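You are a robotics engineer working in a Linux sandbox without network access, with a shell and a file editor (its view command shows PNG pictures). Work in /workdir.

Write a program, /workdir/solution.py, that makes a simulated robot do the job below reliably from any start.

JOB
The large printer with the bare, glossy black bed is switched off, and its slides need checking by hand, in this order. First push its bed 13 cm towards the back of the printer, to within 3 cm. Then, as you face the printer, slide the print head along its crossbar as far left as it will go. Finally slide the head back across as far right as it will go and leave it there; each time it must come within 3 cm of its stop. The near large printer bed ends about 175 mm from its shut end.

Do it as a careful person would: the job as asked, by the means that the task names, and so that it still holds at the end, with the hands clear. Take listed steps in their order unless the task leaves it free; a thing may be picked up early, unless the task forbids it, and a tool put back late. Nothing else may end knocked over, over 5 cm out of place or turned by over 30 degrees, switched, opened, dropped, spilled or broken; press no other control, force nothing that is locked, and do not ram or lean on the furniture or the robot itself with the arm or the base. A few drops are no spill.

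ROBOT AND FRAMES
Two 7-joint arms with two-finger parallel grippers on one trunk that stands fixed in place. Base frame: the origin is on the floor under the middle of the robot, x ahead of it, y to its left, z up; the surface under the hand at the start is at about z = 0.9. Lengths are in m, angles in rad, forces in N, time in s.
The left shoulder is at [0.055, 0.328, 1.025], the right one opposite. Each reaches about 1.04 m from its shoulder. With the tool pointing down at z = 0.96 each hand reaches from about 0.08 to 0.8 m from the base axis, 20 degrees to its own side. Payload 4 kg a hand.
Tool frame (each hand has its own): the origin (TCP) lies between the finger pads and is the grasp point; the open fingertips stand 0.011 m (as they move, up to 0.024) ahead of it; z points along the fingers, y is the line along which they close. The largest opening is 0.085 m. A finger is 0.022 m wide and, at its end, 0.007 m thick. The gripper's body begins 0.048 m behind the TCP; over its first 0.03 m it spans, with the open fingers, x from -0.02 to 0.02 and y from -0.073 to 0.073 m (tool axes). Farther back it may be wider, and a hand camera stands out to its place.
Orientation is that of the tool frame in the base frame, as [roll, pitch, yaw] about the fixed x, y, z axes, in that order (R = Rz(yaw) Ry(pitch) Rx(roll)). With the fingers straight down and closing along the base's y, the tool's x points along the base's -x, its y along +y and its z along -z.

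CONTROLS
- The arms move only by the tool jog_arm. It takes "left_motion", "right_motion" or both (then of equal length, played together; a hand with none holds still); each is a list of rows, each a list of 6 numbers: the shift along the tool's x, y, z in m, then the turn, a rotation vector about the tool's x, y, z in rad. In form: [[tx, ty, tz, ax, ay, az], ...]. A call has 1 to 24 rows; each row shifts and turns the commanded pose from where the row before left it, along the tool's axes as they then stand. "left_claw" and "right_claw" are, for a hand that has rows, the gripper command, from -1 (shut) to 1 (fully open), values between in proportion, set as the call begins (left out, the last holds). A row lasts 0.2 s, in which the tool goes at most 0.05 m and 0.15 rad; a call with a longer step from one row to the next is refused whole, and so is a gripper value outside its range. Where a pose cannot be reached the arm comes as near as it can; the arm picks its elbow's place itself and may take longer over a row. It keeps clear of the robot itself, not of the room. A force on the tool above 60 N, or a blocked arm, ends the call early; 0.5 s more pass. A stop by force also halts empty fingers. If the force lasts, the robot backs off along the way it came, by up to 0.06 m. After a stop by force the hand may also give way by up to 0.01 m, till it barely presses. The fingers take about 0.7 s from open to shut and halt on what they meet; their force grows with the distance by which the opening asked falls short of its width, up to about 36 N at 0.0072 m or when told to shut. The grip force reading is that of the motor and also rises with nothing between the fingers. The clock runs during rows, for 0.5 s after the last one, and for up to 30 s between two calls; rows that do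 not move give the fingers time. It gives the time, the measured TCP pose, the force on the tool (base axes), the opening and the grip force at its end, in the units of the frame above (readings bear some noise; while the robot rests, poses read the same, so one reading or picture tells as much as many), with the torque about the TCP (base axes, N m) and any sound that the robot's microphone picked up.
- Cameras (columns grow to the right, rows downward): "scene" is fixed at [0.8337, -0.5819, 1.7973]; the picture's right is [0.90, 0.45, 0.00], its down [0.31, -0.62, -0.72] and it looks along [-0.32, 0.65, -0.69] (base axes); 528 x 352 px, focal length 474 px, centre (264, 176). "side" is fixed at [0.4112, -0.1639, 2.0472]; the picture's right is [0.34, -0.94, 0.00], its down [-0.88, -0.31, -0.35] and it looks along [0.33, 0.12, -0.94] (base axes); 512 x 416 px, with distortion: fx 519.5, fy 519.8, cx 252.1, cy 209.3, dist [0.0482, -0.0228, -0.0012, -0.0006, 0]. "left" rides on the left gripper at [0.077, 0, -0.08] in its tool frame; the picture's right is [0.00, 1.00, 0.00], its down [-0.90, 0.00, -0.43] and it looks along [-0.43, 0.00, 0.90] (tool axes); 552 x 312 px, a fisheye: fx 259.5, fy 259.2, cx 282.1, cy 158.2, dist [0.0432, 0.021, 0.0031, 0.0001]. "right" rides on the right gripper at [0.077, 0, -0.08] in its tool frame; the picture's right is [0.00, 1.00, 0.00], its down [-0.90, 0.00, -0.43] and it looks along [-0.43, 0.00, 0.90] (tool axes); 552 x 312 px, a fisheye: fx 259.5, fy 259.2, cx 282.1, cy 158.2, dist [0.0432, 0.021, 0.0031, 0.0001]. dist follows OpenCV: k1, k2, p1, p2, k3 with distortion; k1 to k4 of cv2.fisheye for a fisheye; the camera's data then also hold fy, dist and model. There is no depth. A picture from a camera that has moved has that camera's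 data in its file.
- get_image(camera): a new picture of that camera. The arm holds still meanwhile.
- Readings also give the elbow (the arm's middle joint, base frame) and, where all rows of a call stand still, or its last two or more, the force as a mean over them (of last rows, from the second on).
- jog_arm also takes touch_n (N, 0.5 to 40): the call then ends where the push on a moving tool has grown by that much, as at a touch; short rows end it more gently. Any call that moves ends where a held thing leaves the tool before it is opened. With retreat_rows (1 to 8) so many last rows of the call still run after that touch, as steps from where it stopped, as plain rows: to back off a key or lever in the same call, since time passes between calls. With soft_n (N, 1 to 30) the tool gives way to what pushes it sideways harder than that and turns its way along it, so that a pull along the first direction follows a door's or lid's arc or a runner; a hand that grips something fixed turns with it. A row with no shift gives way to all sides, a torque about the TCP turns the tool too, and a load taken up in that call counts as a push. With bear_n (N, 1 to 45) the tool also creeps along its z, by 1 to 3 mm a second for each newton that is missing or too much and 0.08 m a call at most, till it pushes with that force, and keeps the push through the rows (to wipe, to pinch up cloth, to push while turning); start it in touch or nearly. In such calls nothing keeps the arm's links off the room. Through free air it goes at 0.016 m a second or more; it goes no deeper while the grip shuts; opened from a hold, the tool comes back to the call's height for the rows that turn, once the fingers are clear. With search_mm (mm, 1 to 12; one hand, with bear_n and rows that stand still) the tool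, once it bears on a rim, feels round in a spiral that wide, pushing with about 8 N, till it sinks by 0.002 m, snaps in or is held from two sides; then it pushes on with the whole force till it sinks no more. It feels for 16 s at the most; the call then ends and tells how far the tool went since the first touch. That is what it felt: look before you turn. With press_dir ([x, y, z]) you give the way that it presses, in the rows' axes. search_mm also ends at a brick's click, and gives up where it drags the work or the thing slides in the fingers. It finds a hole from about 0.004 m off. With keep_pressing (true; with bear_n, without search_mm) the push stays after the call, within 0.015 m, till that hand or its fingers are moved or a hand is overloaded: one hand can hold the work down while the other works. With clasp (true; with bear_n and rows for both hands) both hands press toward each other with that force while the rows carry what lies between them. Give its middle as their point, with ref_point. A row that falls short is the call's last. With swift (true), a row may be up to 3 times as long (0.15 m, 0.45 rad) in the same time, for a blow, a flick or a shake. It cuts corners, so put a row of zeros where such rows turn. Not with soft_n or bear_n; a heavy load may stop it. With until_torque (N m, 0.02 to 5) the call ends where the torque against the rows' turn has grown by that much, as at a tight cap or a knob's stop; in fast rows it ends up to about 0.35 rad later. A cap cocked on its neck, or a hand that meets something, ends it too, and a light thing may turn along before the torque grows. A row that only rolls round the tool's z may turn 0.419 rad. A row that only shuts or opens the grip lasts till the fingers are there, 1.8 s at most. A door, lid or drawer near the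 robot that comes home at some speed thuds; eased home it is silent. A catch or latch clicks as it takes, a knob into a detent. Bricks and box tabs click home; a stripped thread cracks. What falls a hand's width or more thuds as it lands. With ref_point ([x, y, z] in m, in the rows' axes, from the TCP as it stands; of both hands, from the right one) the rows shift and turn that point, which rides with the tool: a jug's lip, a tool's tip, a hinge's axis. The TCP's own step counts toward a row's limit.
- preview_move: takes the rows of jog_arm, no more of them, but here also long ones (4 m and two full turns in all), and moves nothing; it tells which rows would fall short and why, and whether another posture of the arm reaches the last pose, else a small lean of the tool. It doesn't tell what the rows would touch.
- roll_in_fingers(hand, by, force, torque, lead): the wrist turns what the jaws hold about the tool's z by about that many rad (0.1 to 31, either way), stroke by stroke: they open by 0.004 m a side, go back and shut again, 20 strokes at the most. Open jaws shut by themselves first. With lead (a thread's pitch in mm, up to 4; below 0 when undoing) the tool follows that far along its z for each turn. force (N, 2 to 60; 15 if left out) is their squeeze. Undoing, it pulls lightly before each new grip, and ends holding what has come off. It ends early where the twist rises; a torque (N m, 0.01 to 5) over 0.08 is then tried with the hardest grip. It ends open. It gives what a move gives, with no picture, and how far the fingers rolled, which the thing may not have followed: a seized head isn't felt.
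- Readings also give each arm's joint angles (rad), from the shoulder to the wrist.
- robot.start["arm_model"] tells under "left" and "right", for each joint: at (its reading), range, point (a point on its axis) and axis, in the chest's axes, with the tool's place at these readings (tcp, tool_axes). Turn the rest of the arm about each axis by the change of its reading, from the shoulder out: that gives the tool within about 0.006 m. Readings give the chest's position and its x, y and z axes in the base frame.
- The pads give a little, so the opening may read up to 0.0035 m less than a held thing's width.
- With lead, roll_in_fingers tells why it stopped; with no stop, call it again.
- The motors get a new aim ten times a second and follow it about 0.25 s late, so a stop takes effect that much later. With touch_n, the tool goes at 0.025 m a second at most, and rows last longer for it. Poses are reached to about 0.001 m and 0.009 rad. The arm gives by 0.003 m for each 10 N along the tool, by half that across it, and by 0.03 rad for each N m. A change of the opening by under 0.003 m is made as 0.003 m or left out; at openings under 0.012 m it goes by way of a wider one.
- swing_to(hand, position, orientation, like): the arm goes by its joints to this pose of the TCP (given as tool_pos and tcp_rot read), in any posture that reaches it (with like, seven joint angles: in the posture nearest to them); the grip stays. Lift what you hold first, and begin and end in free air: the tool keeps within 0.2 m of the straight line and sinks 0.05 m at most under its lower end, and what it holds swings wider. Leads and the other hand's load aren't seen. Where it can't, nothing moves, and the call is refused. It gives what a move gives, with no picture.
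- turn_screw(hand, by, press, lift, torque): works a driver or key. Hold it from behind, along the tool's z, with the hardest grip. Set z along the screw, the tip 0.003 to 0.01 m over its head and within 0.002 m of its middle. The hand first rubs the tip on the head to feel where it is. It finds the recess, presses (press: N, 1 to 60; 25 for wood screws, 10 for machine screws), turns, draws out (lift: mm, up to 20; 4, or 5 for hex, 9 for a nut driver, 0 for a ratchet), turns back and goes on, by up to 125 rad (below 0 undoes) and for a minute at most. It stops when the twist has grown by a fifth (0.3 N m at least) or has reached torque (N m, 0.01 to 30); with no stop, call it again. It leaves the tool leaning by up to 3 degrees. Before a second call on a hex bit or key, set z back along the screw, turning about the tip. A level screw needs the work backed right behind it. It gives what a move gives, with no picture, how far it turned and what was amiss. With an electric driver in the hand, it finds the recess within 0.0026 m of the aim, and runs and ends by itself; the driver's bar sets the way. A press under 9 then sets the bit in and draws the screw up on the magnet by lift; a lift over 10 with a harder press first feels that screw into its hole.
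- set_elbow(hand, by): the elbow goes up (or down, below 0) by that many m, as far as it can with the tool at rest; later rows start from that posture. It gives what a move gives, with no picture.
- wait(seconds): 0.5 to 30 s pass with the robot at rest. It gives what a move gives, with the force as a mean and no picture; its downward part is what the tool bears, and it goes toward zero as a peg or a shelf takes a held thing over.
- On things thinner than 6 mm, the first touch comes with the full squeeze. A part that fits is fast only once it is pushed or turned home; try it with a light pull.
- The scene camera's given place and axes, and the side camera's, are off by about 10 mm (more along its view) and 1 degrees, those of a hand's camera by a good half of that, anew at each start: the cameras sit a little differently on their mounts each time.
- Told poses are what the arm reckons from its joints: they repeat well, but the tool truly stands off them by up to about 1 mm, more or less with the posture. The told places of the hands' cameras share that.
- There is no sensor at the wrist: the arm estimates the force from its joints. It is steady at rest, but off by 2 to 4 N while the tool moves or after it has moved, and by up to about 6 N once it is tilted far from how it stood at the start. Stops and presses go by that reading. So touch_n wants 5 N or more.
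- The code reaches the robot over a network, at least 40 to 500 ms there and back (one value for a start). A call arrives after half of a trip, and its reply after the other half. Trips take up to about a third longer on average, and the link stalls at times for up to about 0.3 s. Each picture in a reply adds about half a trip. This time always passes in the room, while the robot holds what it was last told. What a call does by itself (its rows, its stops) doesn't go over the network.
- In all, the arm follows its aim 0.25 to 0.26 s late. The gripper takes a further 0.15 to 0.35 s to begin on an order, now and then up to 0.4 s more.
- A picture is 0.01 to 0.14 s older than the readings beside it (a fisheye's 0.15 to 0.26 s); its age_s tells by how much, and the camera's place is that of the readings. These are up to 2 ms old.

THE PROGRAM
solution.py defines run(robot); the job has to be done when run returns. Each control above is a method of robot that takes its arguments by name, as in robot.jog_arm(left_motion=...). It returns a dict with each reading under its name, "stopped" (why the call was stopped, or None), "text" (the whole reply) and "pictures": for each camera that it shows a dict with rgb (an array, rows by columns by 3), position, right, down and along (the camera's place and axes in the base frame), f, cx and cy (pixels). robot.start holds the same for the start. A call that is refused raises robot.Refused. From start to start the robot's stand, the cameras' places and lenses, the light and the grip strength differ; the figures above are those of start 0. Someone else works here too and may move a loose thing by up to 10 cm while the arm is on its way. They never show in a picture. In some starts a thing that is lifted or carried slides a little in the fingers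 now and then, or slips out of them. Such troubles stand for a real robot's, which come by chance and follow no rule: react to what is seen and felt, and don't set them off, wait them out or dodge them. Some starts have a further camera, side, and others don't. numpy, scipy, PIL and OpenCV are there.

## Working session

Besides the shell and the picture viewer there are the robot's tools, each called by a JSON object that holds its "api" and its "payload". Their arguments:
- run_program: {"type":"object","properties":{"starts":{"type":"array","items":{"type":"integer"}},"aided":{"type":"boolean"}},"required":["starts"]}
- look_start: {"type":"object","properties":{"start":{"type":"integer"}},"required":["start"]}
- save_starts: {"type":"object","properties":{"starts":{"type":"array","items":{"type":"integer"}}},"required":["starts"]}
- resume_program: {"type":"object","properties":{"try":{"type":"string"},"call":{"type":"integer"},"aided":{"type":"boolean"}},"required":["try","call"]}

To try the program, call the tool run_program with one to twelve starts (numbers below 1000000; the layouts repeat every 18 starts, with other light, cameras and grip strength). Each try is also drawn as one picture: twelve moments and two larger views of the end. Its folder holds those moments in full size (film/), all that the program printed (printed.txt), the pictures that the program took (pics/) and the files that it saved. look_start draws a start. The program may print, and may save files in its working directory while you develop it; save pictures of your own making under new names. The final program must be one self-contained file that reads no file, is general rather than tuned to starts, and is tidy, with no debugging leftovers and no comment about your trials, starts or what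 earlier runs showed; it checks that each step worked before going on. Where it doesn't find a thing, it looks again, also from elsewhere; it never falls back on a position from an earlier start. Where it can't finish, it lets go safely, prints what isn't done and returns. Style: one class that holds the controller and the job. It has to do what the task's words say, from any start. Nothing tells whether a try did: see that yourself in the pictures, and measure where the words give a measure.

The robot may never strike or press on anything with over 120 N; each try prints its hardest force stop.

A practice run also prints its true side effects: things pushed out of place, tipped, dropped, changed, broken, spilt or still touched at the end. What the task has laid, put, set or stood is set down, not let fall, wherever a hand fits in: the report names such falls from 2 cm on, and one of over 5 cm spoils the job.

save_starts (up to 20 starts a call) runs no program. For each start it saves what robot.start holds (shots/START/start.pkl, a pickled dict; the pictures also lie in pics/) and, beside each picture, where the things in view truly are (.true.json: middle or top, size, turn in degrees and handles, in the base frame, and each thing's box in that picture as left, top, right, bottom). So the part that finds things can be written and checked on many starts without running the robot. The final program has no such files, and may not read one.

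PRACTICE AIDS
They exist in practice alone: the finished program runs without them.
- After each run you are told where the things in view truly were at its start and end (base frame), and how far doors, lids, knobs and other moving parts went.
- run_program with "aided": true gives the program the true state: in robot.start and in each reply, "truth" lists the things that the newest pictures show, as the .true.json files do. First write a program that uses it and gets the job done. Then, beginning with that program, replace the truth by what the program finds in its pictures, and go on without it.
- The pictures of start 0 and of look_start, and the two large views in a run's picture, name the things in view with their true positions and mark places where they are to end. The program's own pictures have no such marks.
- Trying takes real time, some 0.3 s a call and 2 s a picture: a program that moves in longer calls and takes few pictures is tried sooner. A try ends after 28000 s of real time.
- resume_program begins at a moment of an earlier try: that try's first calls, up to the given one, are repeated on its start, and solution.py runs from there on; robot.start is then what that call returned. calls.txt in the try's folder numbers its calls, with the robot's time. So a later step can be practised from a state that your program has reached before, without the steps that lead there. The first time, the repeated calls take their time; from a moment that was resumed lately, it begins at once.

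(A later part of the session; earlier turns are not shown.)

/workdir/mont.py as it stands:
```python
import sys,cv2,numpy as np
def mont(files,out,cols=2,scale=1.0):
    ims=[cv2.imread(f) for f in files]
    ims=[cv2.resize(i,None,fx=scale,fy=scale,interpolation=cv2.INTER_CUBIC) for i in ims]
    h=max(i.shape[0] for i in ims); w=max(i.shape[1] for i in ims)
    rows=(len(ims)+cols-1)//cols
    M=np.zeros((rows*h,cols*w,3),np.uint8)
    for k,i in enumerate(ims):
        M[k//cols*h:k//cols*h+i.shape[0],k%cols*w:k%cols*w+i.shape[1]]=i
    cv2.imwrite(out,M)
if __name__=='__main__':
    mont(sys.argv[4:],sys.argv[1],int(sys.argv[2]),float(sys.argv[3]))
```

View /workdir/v/a.png

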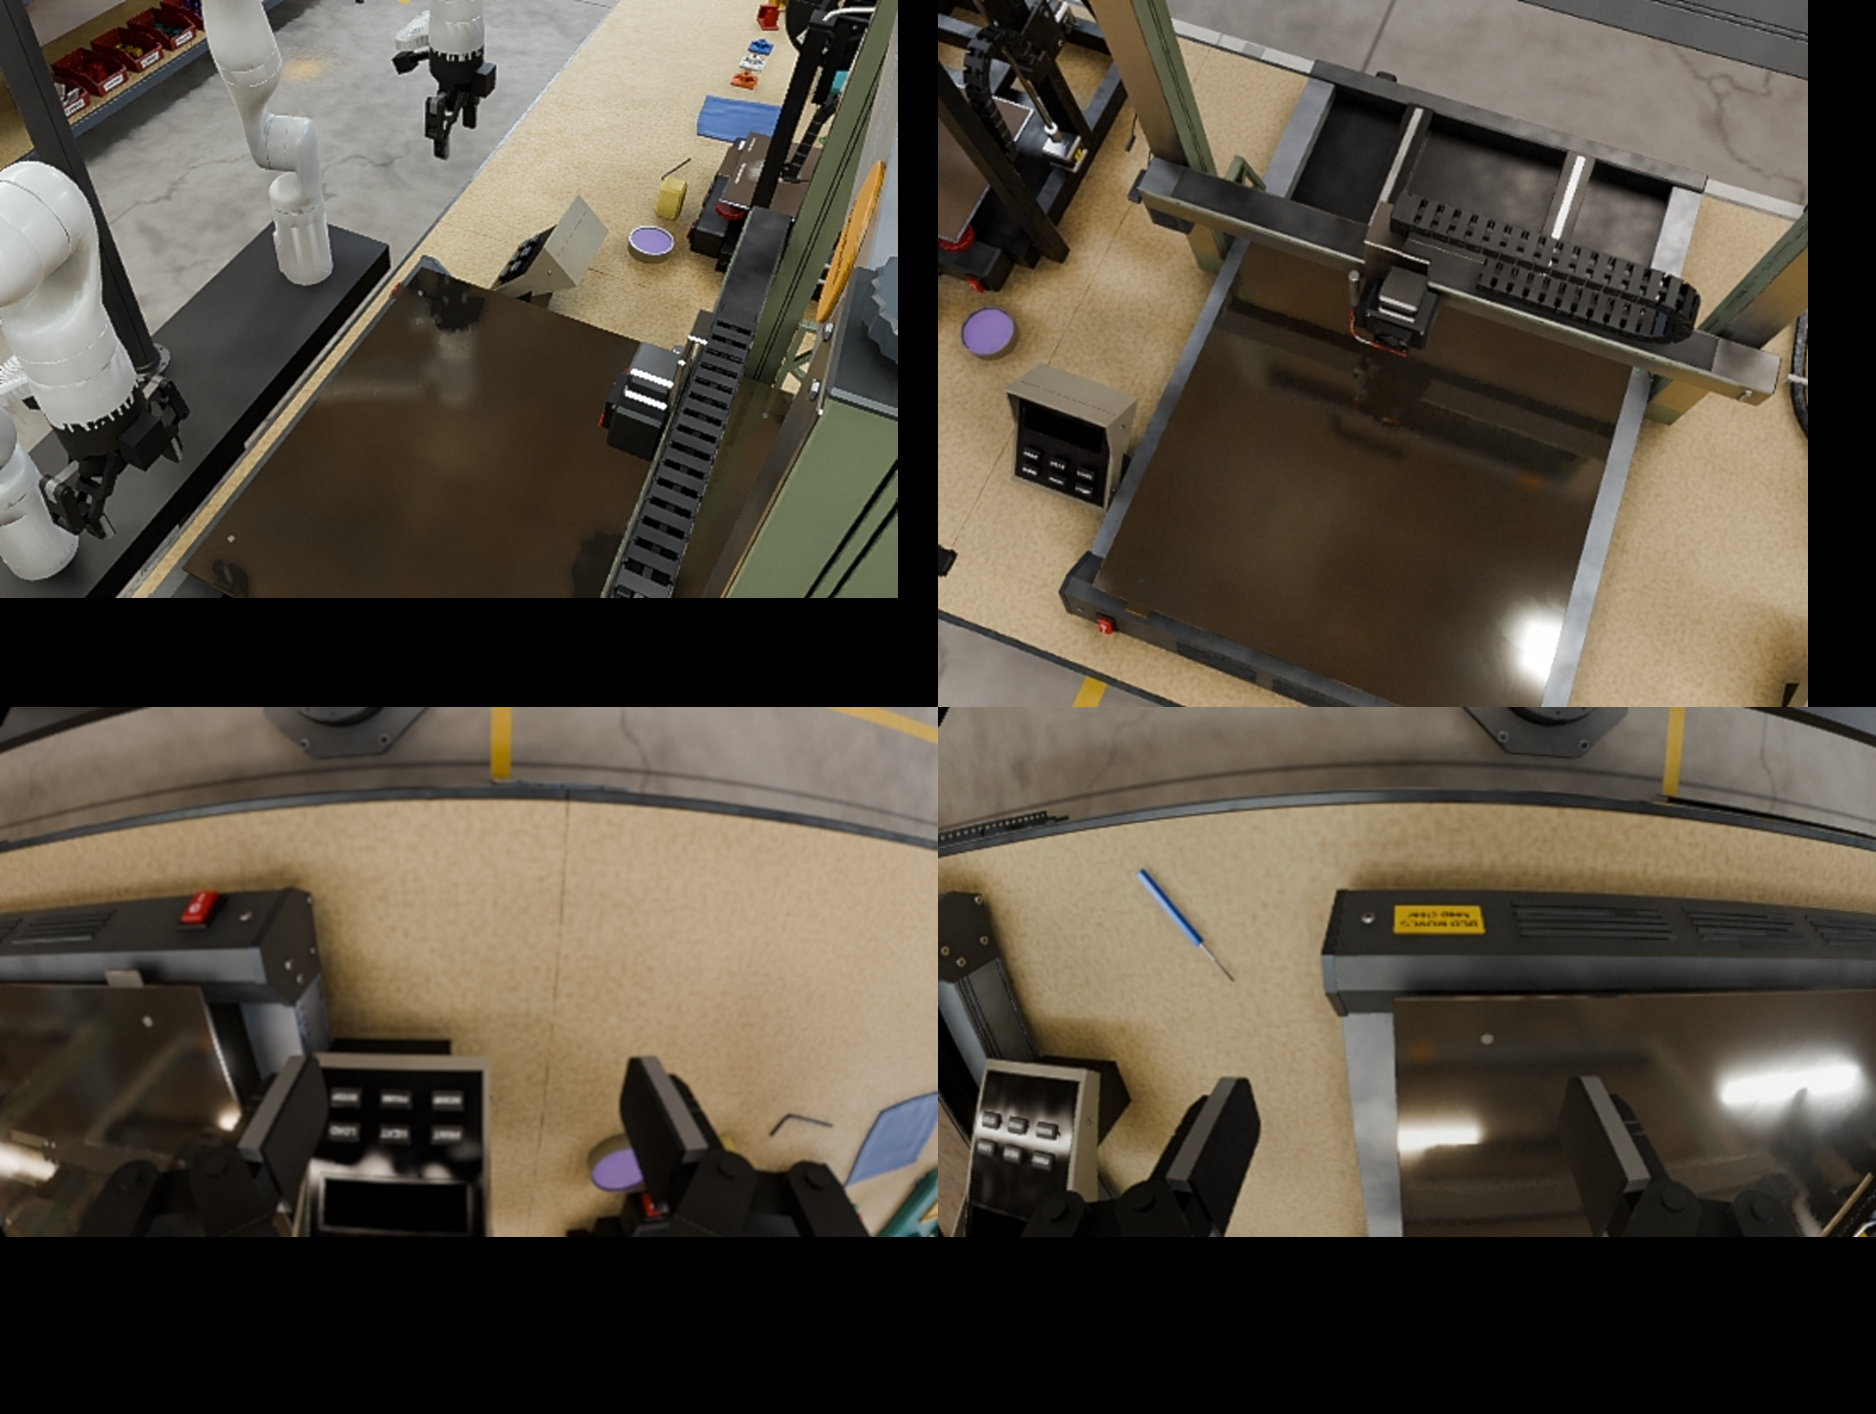

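View /workdir/v/b.png

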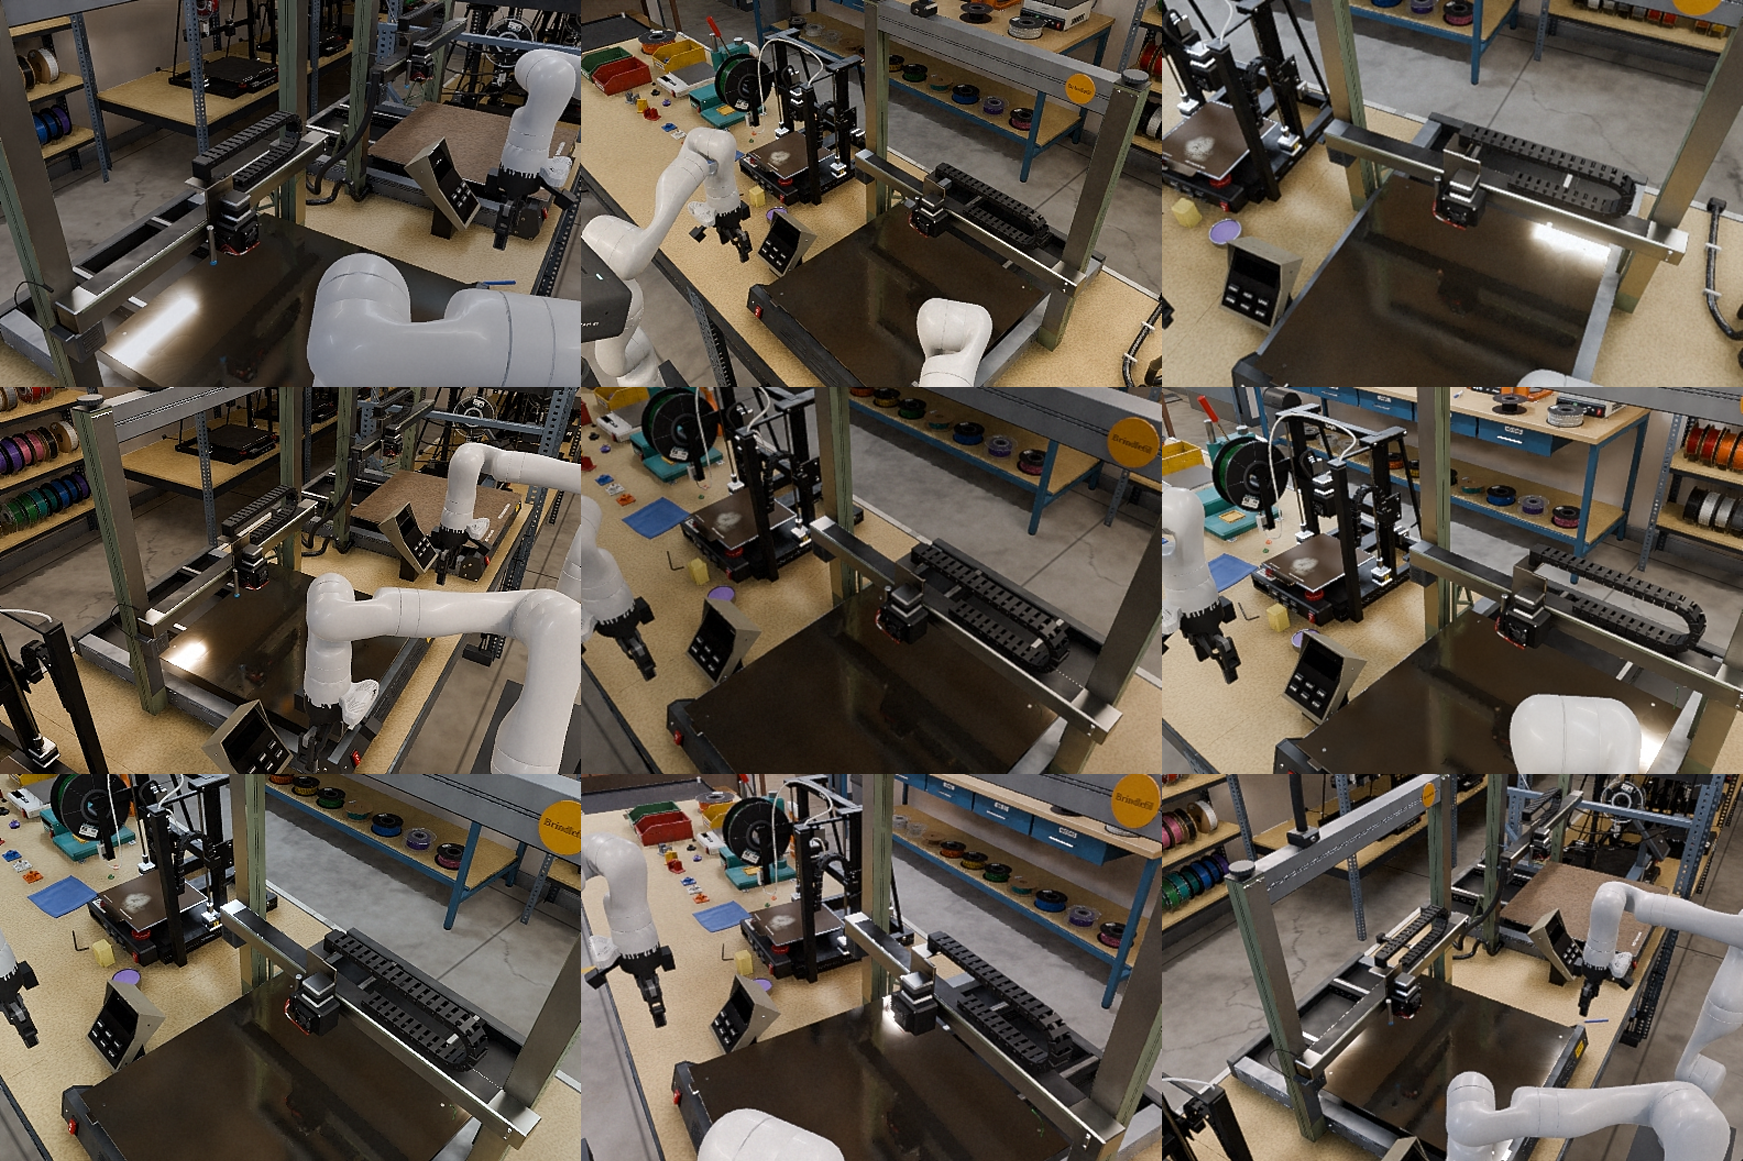

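View /workdir/v/c.png

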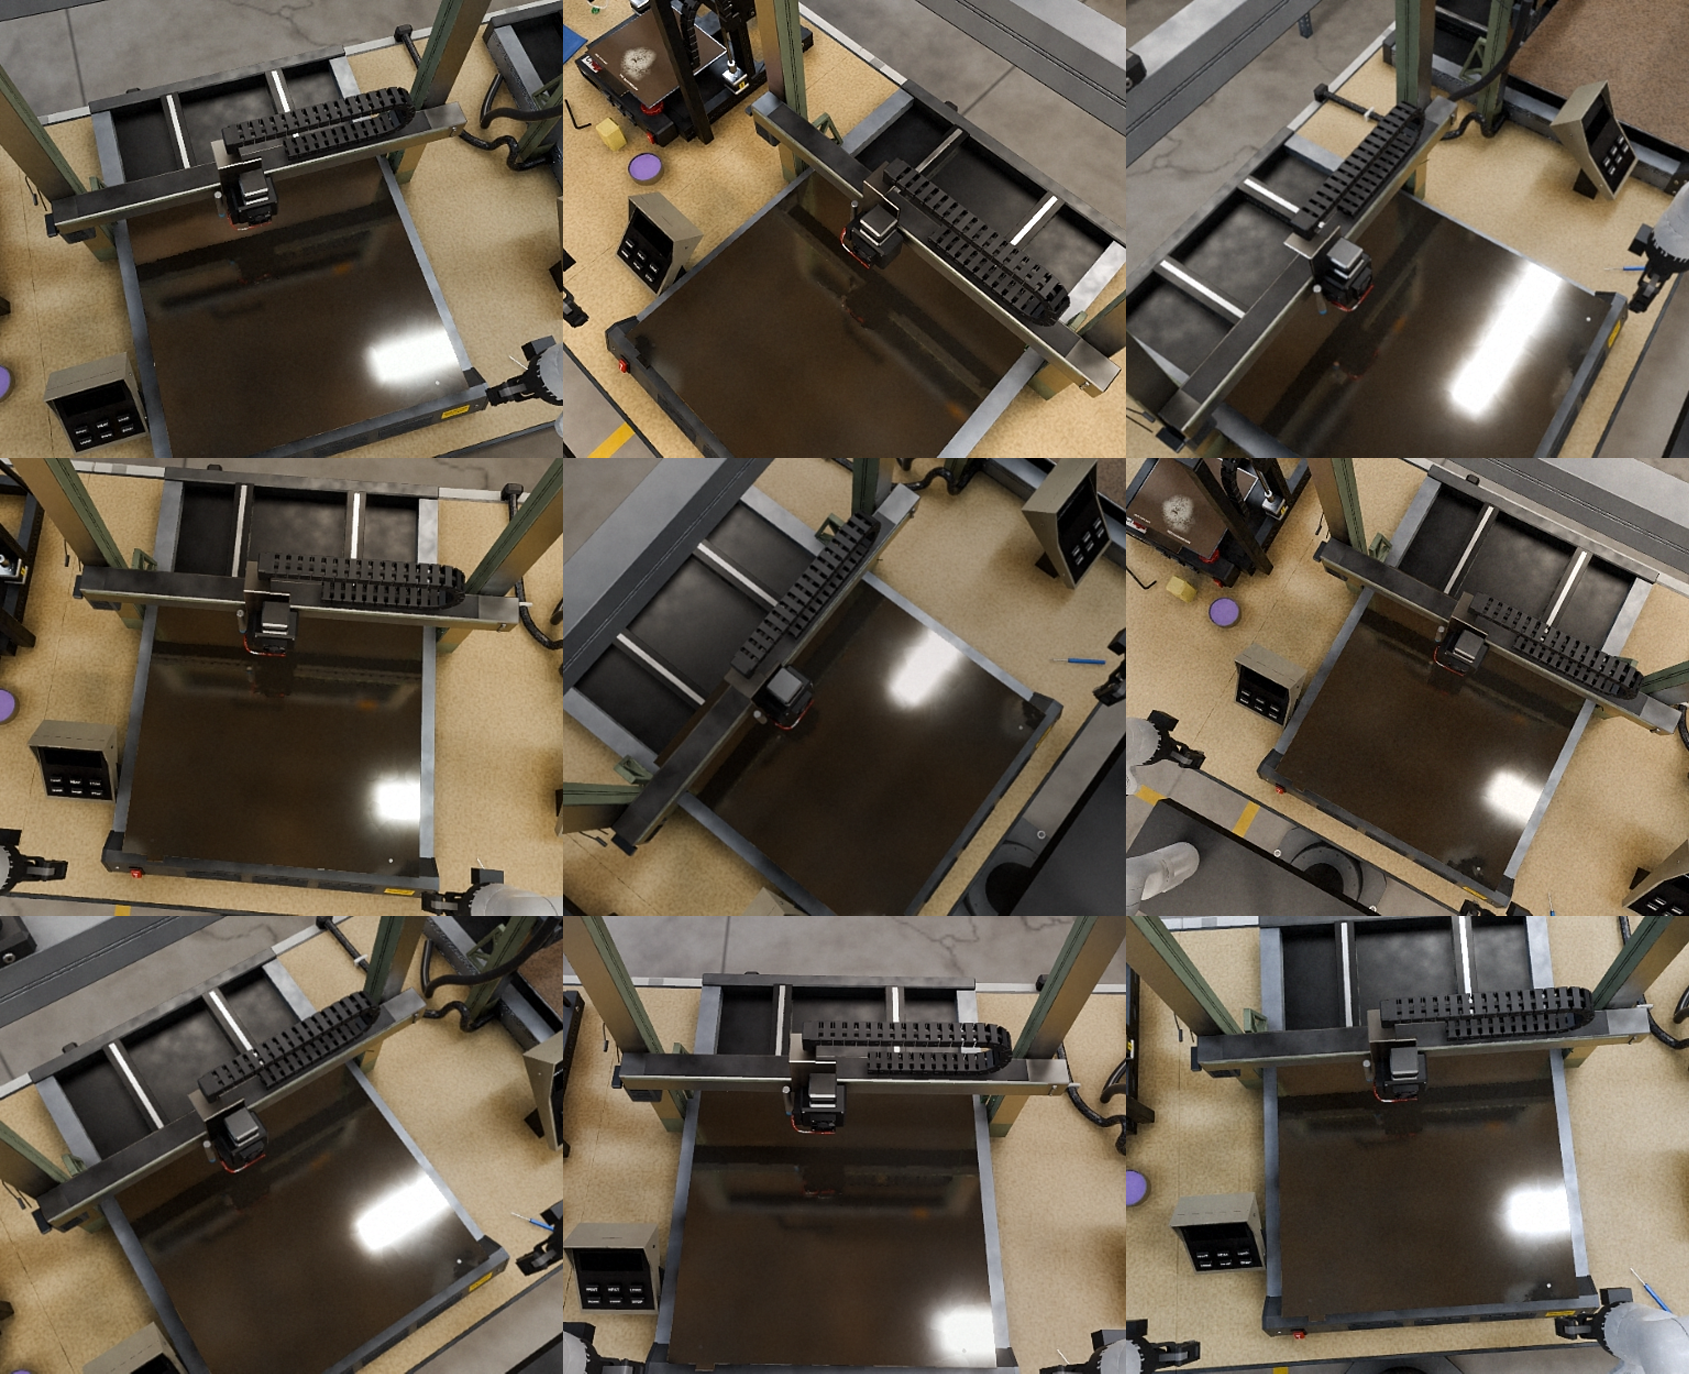

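```bash
cd /workdir; cat > base.py <<'E'
import numpy as np, cv2
from scipy.spatial.transform import Rotation as Rot
DOWN=np.array([[-1.,0,0],[0,1,0],[0,0,-1]])
def ori(pitch=0,yaw=0,roll=0):
    return Rot.from_euler('z',yaw,degrees=True).as_matrix()@Rot.from_euler('y',-pitch,degrees=True).as_matrix()@DOWN@Rot.from_euler('z',roll,degrees=True).as_matrix()
class B:
    def __init__(s,robot):
        s.r=robot; s.last=robot.start
    def pose(s,h):
        return np.array(s.last[h+'_tool_pos']),Rot.from_euler('xyz',s.last[h+'_tcp_rot']).as_matrix()
    def rows(s,h,p,R=None,step=0.04,turn=0.12):
        p0,R0=s.pose(h)
        if R is None: R=R0
        rv=Rot.from_matrix(R0.T@R).as_rotvec()
        d=np.array(p)-p0
        n=max(1,int(np.ceil(max(np.linalg.norm(d)/step,np.linalg.norm(rv)/turn))))
        out=[]
        for i in range(n):
            Ri=R0@Rot.from_rotvec(rv*i/n).as_matrix()
            out.append([float(v) for v in np.r_[Ri.T@d/n,rv/n]])
        return out
    def move(s,h,p,R=None,step=0.04,turn=0.12,claw=None,**kw):
        rows=s.rows(h,p,R,step,turn)
        for i in range(0,len(rows),24):
            a={h+'_motion':rows[i:i+24]}
            if claw is not None: a[h+'_claw']=claw
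            s.last=s.r.jog_arm(**a,**kw)
            if s.last['stopped']: break
        s.show(h,p)
        return s.last
    def show(s,h,p=None):
        L=s.last
        print(h,'t',L['clock'],'aim',None if p is None else np.round(p,3),'at',L[h+'_tool_pos'],'rot',L[h+'_tcp_rot'],'F',L[h+'_wrist_force'],'gap',L[h+'_finger_gap'],'q',L[h+'_joint angles'],'el',L[h+'_elbow'],'stop',L['stopped'],list(L.get('pictures',{})))
        for t in L.get('truth',[]) if isinstance(L.get('truth',[]),list) else []:
            if t['name'].endswith(('bed','head')): print('     ',t['name'],t.get('now'))
E
cat base.py > solution.py; cat >> solution.py <<'E'
def run(robot):
    b=B(robot)
    h='right'
    b.move(h,[0.36,-0.2,1.2],ori(20)); print(b.last['text']); robot.get_image(camera=h)
    b.move(h,[0.36,-0.085,1.1],ori(30)); robot.get_image(camera=h)
    b.move(h,[0.34,-0.085,1.12],ori(50)); robot.get_image(camera=h)
    b.move(h,[0.5,-0.085,1.22],ori(55)); robot.get_image(camera=h)
    b.move(h,[0.6,-0.065,1.26],ori(55)); robot.get_image(camera=h)
    b.move(h,[0.62,-0.065,1.30],ori(35)); robot.get_image(camera=h)
    b.move(h,[0.62,-0.2,1.27],ori(50,40)); robot.get_image(camera=h)
    b.move(h,[0.45,-0.35,1.25],ori(30,0)); robot.get_image(camera=h)
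    h='left'
    b.move(h,[0.40,0.25,1.25],ori(30)); robot.get_image(camera=h)
    b.move(h,[0.62,0.08,1.27],ori(50,-40)); robot.get_image(camera=h)
    b.move(h,[0.66,0.08,1.25],ori(50,-65)); robot.get_image(camera=h)
    b.move(h,[0.40,0.1,1.15],ori(40,-70)); robot.get_image(camera=h)
E
```

```text
(no output)
```

{"api": "run_program", "payload": {"starts": [0], "aided": true}}

```text
start 0: the program ran to its end; ended at 26 s after 24 calls; force stops 0; side effects: none; picture: runs/002_start0/film.png
truly, at the start (base frame, m): near large printer bed middle [0.659, -0.085, 1.002], slid to -0.105 (shut -0.15, open 0.2); near large printer print head middle [0.798, -0.122, 1.22], slid to -0.02 (shut -0.22, open 0.1); near large printer print key middle [0.517, 0.316, 0.999], slid to -0.0 (shut 0.0, open 0.003); near large printer home key middle [0.501, 0.316, 0.982], slid to -0.0 (shut 0.0, open 0.003); near large printer heat key middle [0.517, 0.28, 0.999], slid to -0.0 (shut 0.0, open 0.003); near large printer probe key middle [0.501, 0.28, 0.982], slid to -0.0 (shut 0.0, open 0.003); near large printer load key middle [0.517, 0.244, 0.999], slid to -0.0 (shut 0.0, open 0.003); near large printer stop key middle [0.501, 0.244, 0.982], slid to -0.0 (shut 0.0, open 0.003); near large printer power switch middle [0.364, 0.155, 0.964], turned to -7.0 degrees (shut -7.0, open 7.0); hex driver middle [0.394, -0.512, 0.904], turned -145.0 degrees; far large printer home key middle [0.525, -0.634, 1.011], slid to -0.0 (shut 0.0, open 0.003); far large printer print key middle [0.541, -0.634, 1.029], slid to -0.0 (shut 0.0, open 0.003); far large printer probe key middle [0.525, -0.67, 1.011], slid to -0.0 (shut 0.0, open 0.003); far large printer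 heat key middle [0.541, -0.67, 1.029], slid to -0.0 (shut 0.0, open 0.003); solid bed glue tin middle [0.66, 0.49, 0.911], turned -90.0 degrees; far large printer stop key middle [0.525, -0.706, 1.011], slid to -0.0 (shut 0.0, open 0.003)
truly, at the end (base frame, m): near large printer bed middle [0.659, -0.085, 1.002], slid to -0.105 (shut -0.15, open 0.2); near large printer print head middle [0.798, -0.122, 1.22], slid to -0.02 (shut -0.22, open 0.1); near large printer power switch middle [0.364, 0.155, 0.964], turned to -7.0 degrees (shut -7.0, open 7.0); near large printer load key middle [0.517, 0.244, 0.999], slid to -0.0 (shut 0.0, open 0.003); near large printer stop key middle [0.501, 0.244, 0.982], slid to -0.0 (shut 0.0, open 0.003); near large printer heat key middle [0.517, 0.28, 0.999], slid to -0.0 (shut 0.0, open 0.003); near large printer probe key middle [0.501, 0.28, 0.982], slid to -0.0 (shut 0.0, open 0.003); near large printer print key middle [0.517, 0.316, 0.999], slid to -0.0 (shut 0.0, open 0.003); near large printer home key middle [0.501, 0.316, 0.982], slid to -0.0 (shut 0.0, open 0.003); far large printer print key middle [0.541, -0.634, 1.029], slid to -0.0 (shut 0.0, open 0.003); far large printer home key middle [0.525, -0.634, 1.011], slid to -0.0 (shut 0.0, open 0.003); hex driver middle [0.394, -0.512, 0.904], turned -145.0 degrees; far large printer heat key middle [0.541, -0.67, 1.029], slid to -0.0 (shut 0.0, open 0.003); far large printer probe key middle [0.525, -0.67, 1.011], slid to -0.0 (shut 0.0, open 0.003); far large printer load key middle [0.541, -0.706, 1.029], slid to -0.0 (shut 0.0, open 0.003); far large printer stop key middle [0.525, -0.706, 1.011], slid to -0.0 (shut 0.0, open 0.003)
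truly, parts that move: near large printer bed slides from -150 (shut) to 200 (open) mm: -105 at the start, -105 to -105 on the way, -105 at the end; near large printer print head slides from -220 (shut) to 100 (open) mm: -20 at the start, -20 to -20 on the way, -20 at the end; near large printer print key slides from 0 (shut) to 3 (open) mm: -0 at the start, -0 to -0 on the way, -0 at the end; near large printer home key slides from 0 (shut) to 3 (open) mm: -0 at the start, -0 to -0 on the way, -0 at the end; near large printer heat key slides from 0 (shut) to 3 (open) mm: -0 at the start, -0 to -0 on the way, -0 at the end; near large printer probe key slides from 0 (shut) to 3 (open) mm: -0 at the start, -0 to -0 on the way, -0 at the end; near large printer load key slides from 0 (shut) to 3 (open) mm: -0 at the start, -0 to -0 on the way, -0 at the end; near large printer stop key slides from 0 (shut) to 3 (open) mm: -0 at the start, -0 to -0 on the way, -0 at the end
.22, -0.014, 0.307, 1.731, 0.918, 0.956, 1.855] el [0.0639, -0.3351, 1.4462] stop None []
      near large printer bed -0.105
      near large printer print head -0.02
right t 8.7 aim [ 0.6   -0.065  1.26 ] at [0.5992, -0.0645, 1.2606] rot [-3.129, 0.965, -3.133] F [1.2, 1.1, -3.3] gap 0.0852 q [1.133, 0.185, 0.485, 1.407, 0.639, 0.864, 2.211] el [0.1001, -0.26, 1.438] stop None []
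      near large printer bed -0.105
      near large printer print head -0.02
right t 10.5 aim [ 0.62  -0.065  1.3  ] at [0.6191, -0.0648, 1.3005] rot [3.138, 0.611, -3.14] F [2.6, 1.5, -3.5] gap 0.0852 q [0.731, 0.468, 0.337, 0.6, 0.11, 1.541, 2.702] el [0.207, -0.2058, 1.399] stop None []
      near large printer bed -0.105
      near large printer print head -0.02
right t 14.3 aim [ 0.62 -0.2   1.27] at [0.6198, -0.1998, 1.2704] rot [-3.138, 0.879, -2.44] F [2.7, 1.7, -2.9] gap 0.0852 q [-0.852, 0.77, -1.923, 1.304, 0.874, 1.129, 3.061] el [0.24, -0.5561, 1.331] stop None []
      near large printer bed -0.105
      near large printer print head -0.02
right t 16.8 aim [ 0.45 -0.35  1.25] at [0.4503, -0.3502, 1.2495] rot [3.138, 0.518, 3.141] F [1.8, 0.1, -2.4] gap 0.0852 q [-1.471, 0.49, -2.196, 1.457, 0.714, 1.52, 2.573] el [0.064, -0.524, 1.3979] stop None []
      near large printer bed -0.105
      near large printer print head -0.02
left t 18.8 aim [0.4  0.25 1.25] at [0.3996, 0.2498, 1.2508] rot [3.138, 0.524, 3.142] F [0.2, 0.1, -1.1] gap 0.0852 q [-1.318, -0.553, -0.696, 1.518, -0.634, 1.569, -2.681] el [-0.0028, 0.114, 1.3811] stop None []
      near large printer bed -0.105
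      near large printer print head -0.02
left t 21.4 aim [0.62 0.08 1.27] at [0.6204, 0.0803, 1.269] rot [-3.135, 0.876, 2.443] F [0.8, 1.0, -0.5] gap 0.0852 q [-2.108, -0.405, -1.798, 1.265, -1.107, 1.229, -2.173] el [0.1361, 0.176, 1.409] stop None []
      near large printer bed -0.105
      near large printer print head -0.02
left t 23.2 aim [0.66 0.08 1.25] at [0.6594, 0.0794, 1.251] rot [3.133, 0.866, 2.004] F [-0.3, 0.6, -0.2] gap 0.0852 q [-2.66, -0.6, -2.103, 0.92, -1.389, 1.649, -1.857] el [0.268, 0.2048, 1.3689] stop None []
      near large printer bed -0.105
      near large printer print head -0.02
left t 25.6 aim [0.4  0.1  1.15] at [0.3995, 0.1, 1.1496] rot [-3.14, 0.705, 1.916] F [1.3, 0.6, -1.5] gap 0.0852 q [-1.794, 0.131, -2.028, 1.817, -0.548, 1.044, -1.93] el [0.0349, 0.3749, 1.4432] stop None []
      near large printer bed -0.105
      near large printer print head -0.02
```

```bash
cd /workdir; ls runs/002_start0 runs/002_start0/pics; head -40 runs/002_start0/printed.txt; cat runs/002_start0/calls.txt | cut -c1-150; python3 mont.py v/a.png 3 1.15 $(ls runs/002_start0/pics/*.png | grep -v 000_)
```

```text
runs/002_start0:
calls.txt
film
film.png
pics
printed.txt
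solution.py

runs/002_start0/pics:
000_left.json
000_left.png
000_right.json
000_right.png
000_scene.json
000_scene.png
000_side.json
000_side.png
002_right.json
002_right.png
004_right.json
004_right.png
007_right.json
007_right.png
009_right.json
009_right.png
011_right.json
011_right.png
014_right.json
014_right.png
016_right.json
016_right.png
019_right.json
019_right.png
021_left.json
021_left.png
023_left.json
023_left.png
026_left.json
026_left.png
028_left.json
028_left.png
right t 1.8 aim [ 0.36 -0.2   1.2 ] at [0.36, -0.1997, 1.2001] rot [-3.14, 0.347, -3.14] F [1.4, 0.1, -2.5] gap 0.0852 q [1.333, -0.239, 0.525, 1.597, 0.37, 1.506, 2.358] el [0.0432, -0.425, 1.434] stop None []
      near large printer bed -0.105
      near large printer print head -0.02
clock: 1.8
left_tool_pos: [0.3739, 0.335, 1.1298]
left_tcp_rot: [3.14, 0.002, 3.141]
left_wrist_force: [-0.1, -0.2, 0.4]
left_ft_torque: [0.07, -0.05, -0.04]
left_finger_gap: 0.0852
left_grasp_force: 0.0
left_joint angles: [-1.89, -0.344, -1.365, 1.567, -0.337, 1.639, -2.628]
left_elbow: [0.0959, 0.1861, 1.4191]
right_tool_pos: [0.36, -0.1997, 1.2001]
right_tcp_rot: [-3.14, 0.347, -3.14]
right_wrist_force: [1.4, 0.1, -2.5]
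right_ft_torque: [0.17, 0.23, -0.01]
right_finger_gap: 0.0852
right_grasp_force: 0.0
right_joint angles: [1.333, -0.239, 0.525, 1.597, 0.37, 1.506, 2.358]
right_elbow: [0.0432, -0.425, 1.434]
right joints allow a turn about the tool's z of: [5.76, -1.396]
chest position: [-0.0002, -0.0002, 1.0249]
chest axes: [[1.0, 0.0, 0.0], [0.0, 1.0, 0.0], [0.0, 0.0, 1.0]]
right t 3.6 aim [ 0.36  -0.085  1.1  ] at [0.3598, -0.0853, 1.0996] rot [3.141, 0.52, 3.137] F [2.1, 0.1, -2.3] gap 0.0852 q [1.36, -0.056, 0.311, 1.873, 0.525, 1.105, 1.902] el [0.0609, -0.3528, 1.4449] stop None []
      near large printer bed -0.105
      near large printer print head -0.02
right t 5.2 aim [ 0.34  -0.085  1.12 ] at [0.3404, -0.0846, 1.1208] rot [3.137, 0.878, -3.141] F [3.1, 1.3, -4.5] gap 0.0852 q [1.456, -0.099, 0.054, 2.079, 0.963, 1.185, 1.344] el [0.0611, -0.3719, 1.4441] stop None []
      near large printer bed -0.105
      near large printer print head -0.02
right t 7.1 aim [ 0.5   -0.085  1.22 ] at [0.5007, -0.0855, 1.2197] rot [-3.14, 0.953, 3.141] F [0.4, 0.3, -4.2] gap 0.0852 q [1.22, -0.014, 0.307, 1.731, 0.918, 0.956, 1.855] el [0.0639, -0.3351, 1.4462] stop None []
      near large printer bed -0.105
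      near large printer print head -0.02
right t 8.7 aim [ 0.6   -0.065  1.26 ] at [0.5992, -0.0645, 1.2606] rot [-3.129, 0.965, -3.133] F [1.2, 1.1, -3.3] gap 0.0852 q [1.133, 0.185, 0.485, 1.407, 0.639, 0.864, 2.211] el [0.1001, -0.26, 1.438] stop None []
      near large printer bed -0.105
      near large printer print head -0.02
right t 10.5 aim [ 0.62  -0.065  1.3  ] at [0.6191, -0.0648, 1.3005] rot [3.138, 0.611, -3.14] F [2.6, 1.5, -3.5] gap 0.0852 q [0.731, 0.468, 0.337, 0.6, 0.11, 1.541, 2.702] el [0.207, -0.2058, 1.399] stop None []
      near large printer bed -0.105
      near large printer print head -0.02
right t 14.3 aim [ 0.62 -0.2   1.27] at [0.6198, -0.1998, 1.2704] rot [-3.138, 0.879, -2.44] F [2.7, 1.7, -2.9] gap 0.0852 q [-0.852, 0.77, -1.923, 1.304, 0.874, 1.129, 3.061] el [0.24, -0.5561, 1.331] stop None []
      near large printer bed -0.105
1 1.8 s jog_arm
2 2.0 s get_image
3 3.6 s jog_arm
4 3.7 s get_image
5 5.2 s jog_arm
6 5.3 s get_image
7 7.1 s jog_arm
8 7.3 s get_image
9 8.7 s jog_arm
10 8.9 s get_image
11 10.5 s jog_arm
12 10.7 s get_image
13 14.3 s jog_arm
14 14.5 s get_image
15 16.8 s jog_arm
16 17.0 s get_image
17 18.8 s jog_arm
18 19.1 s get_image
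19 21.4 s jog_arm
20 21.6 s get_image
21 23.2 s jog_arm
22 23.4 s get_image
23 25.6 s jog_arm
24 25.8 s get_image
```

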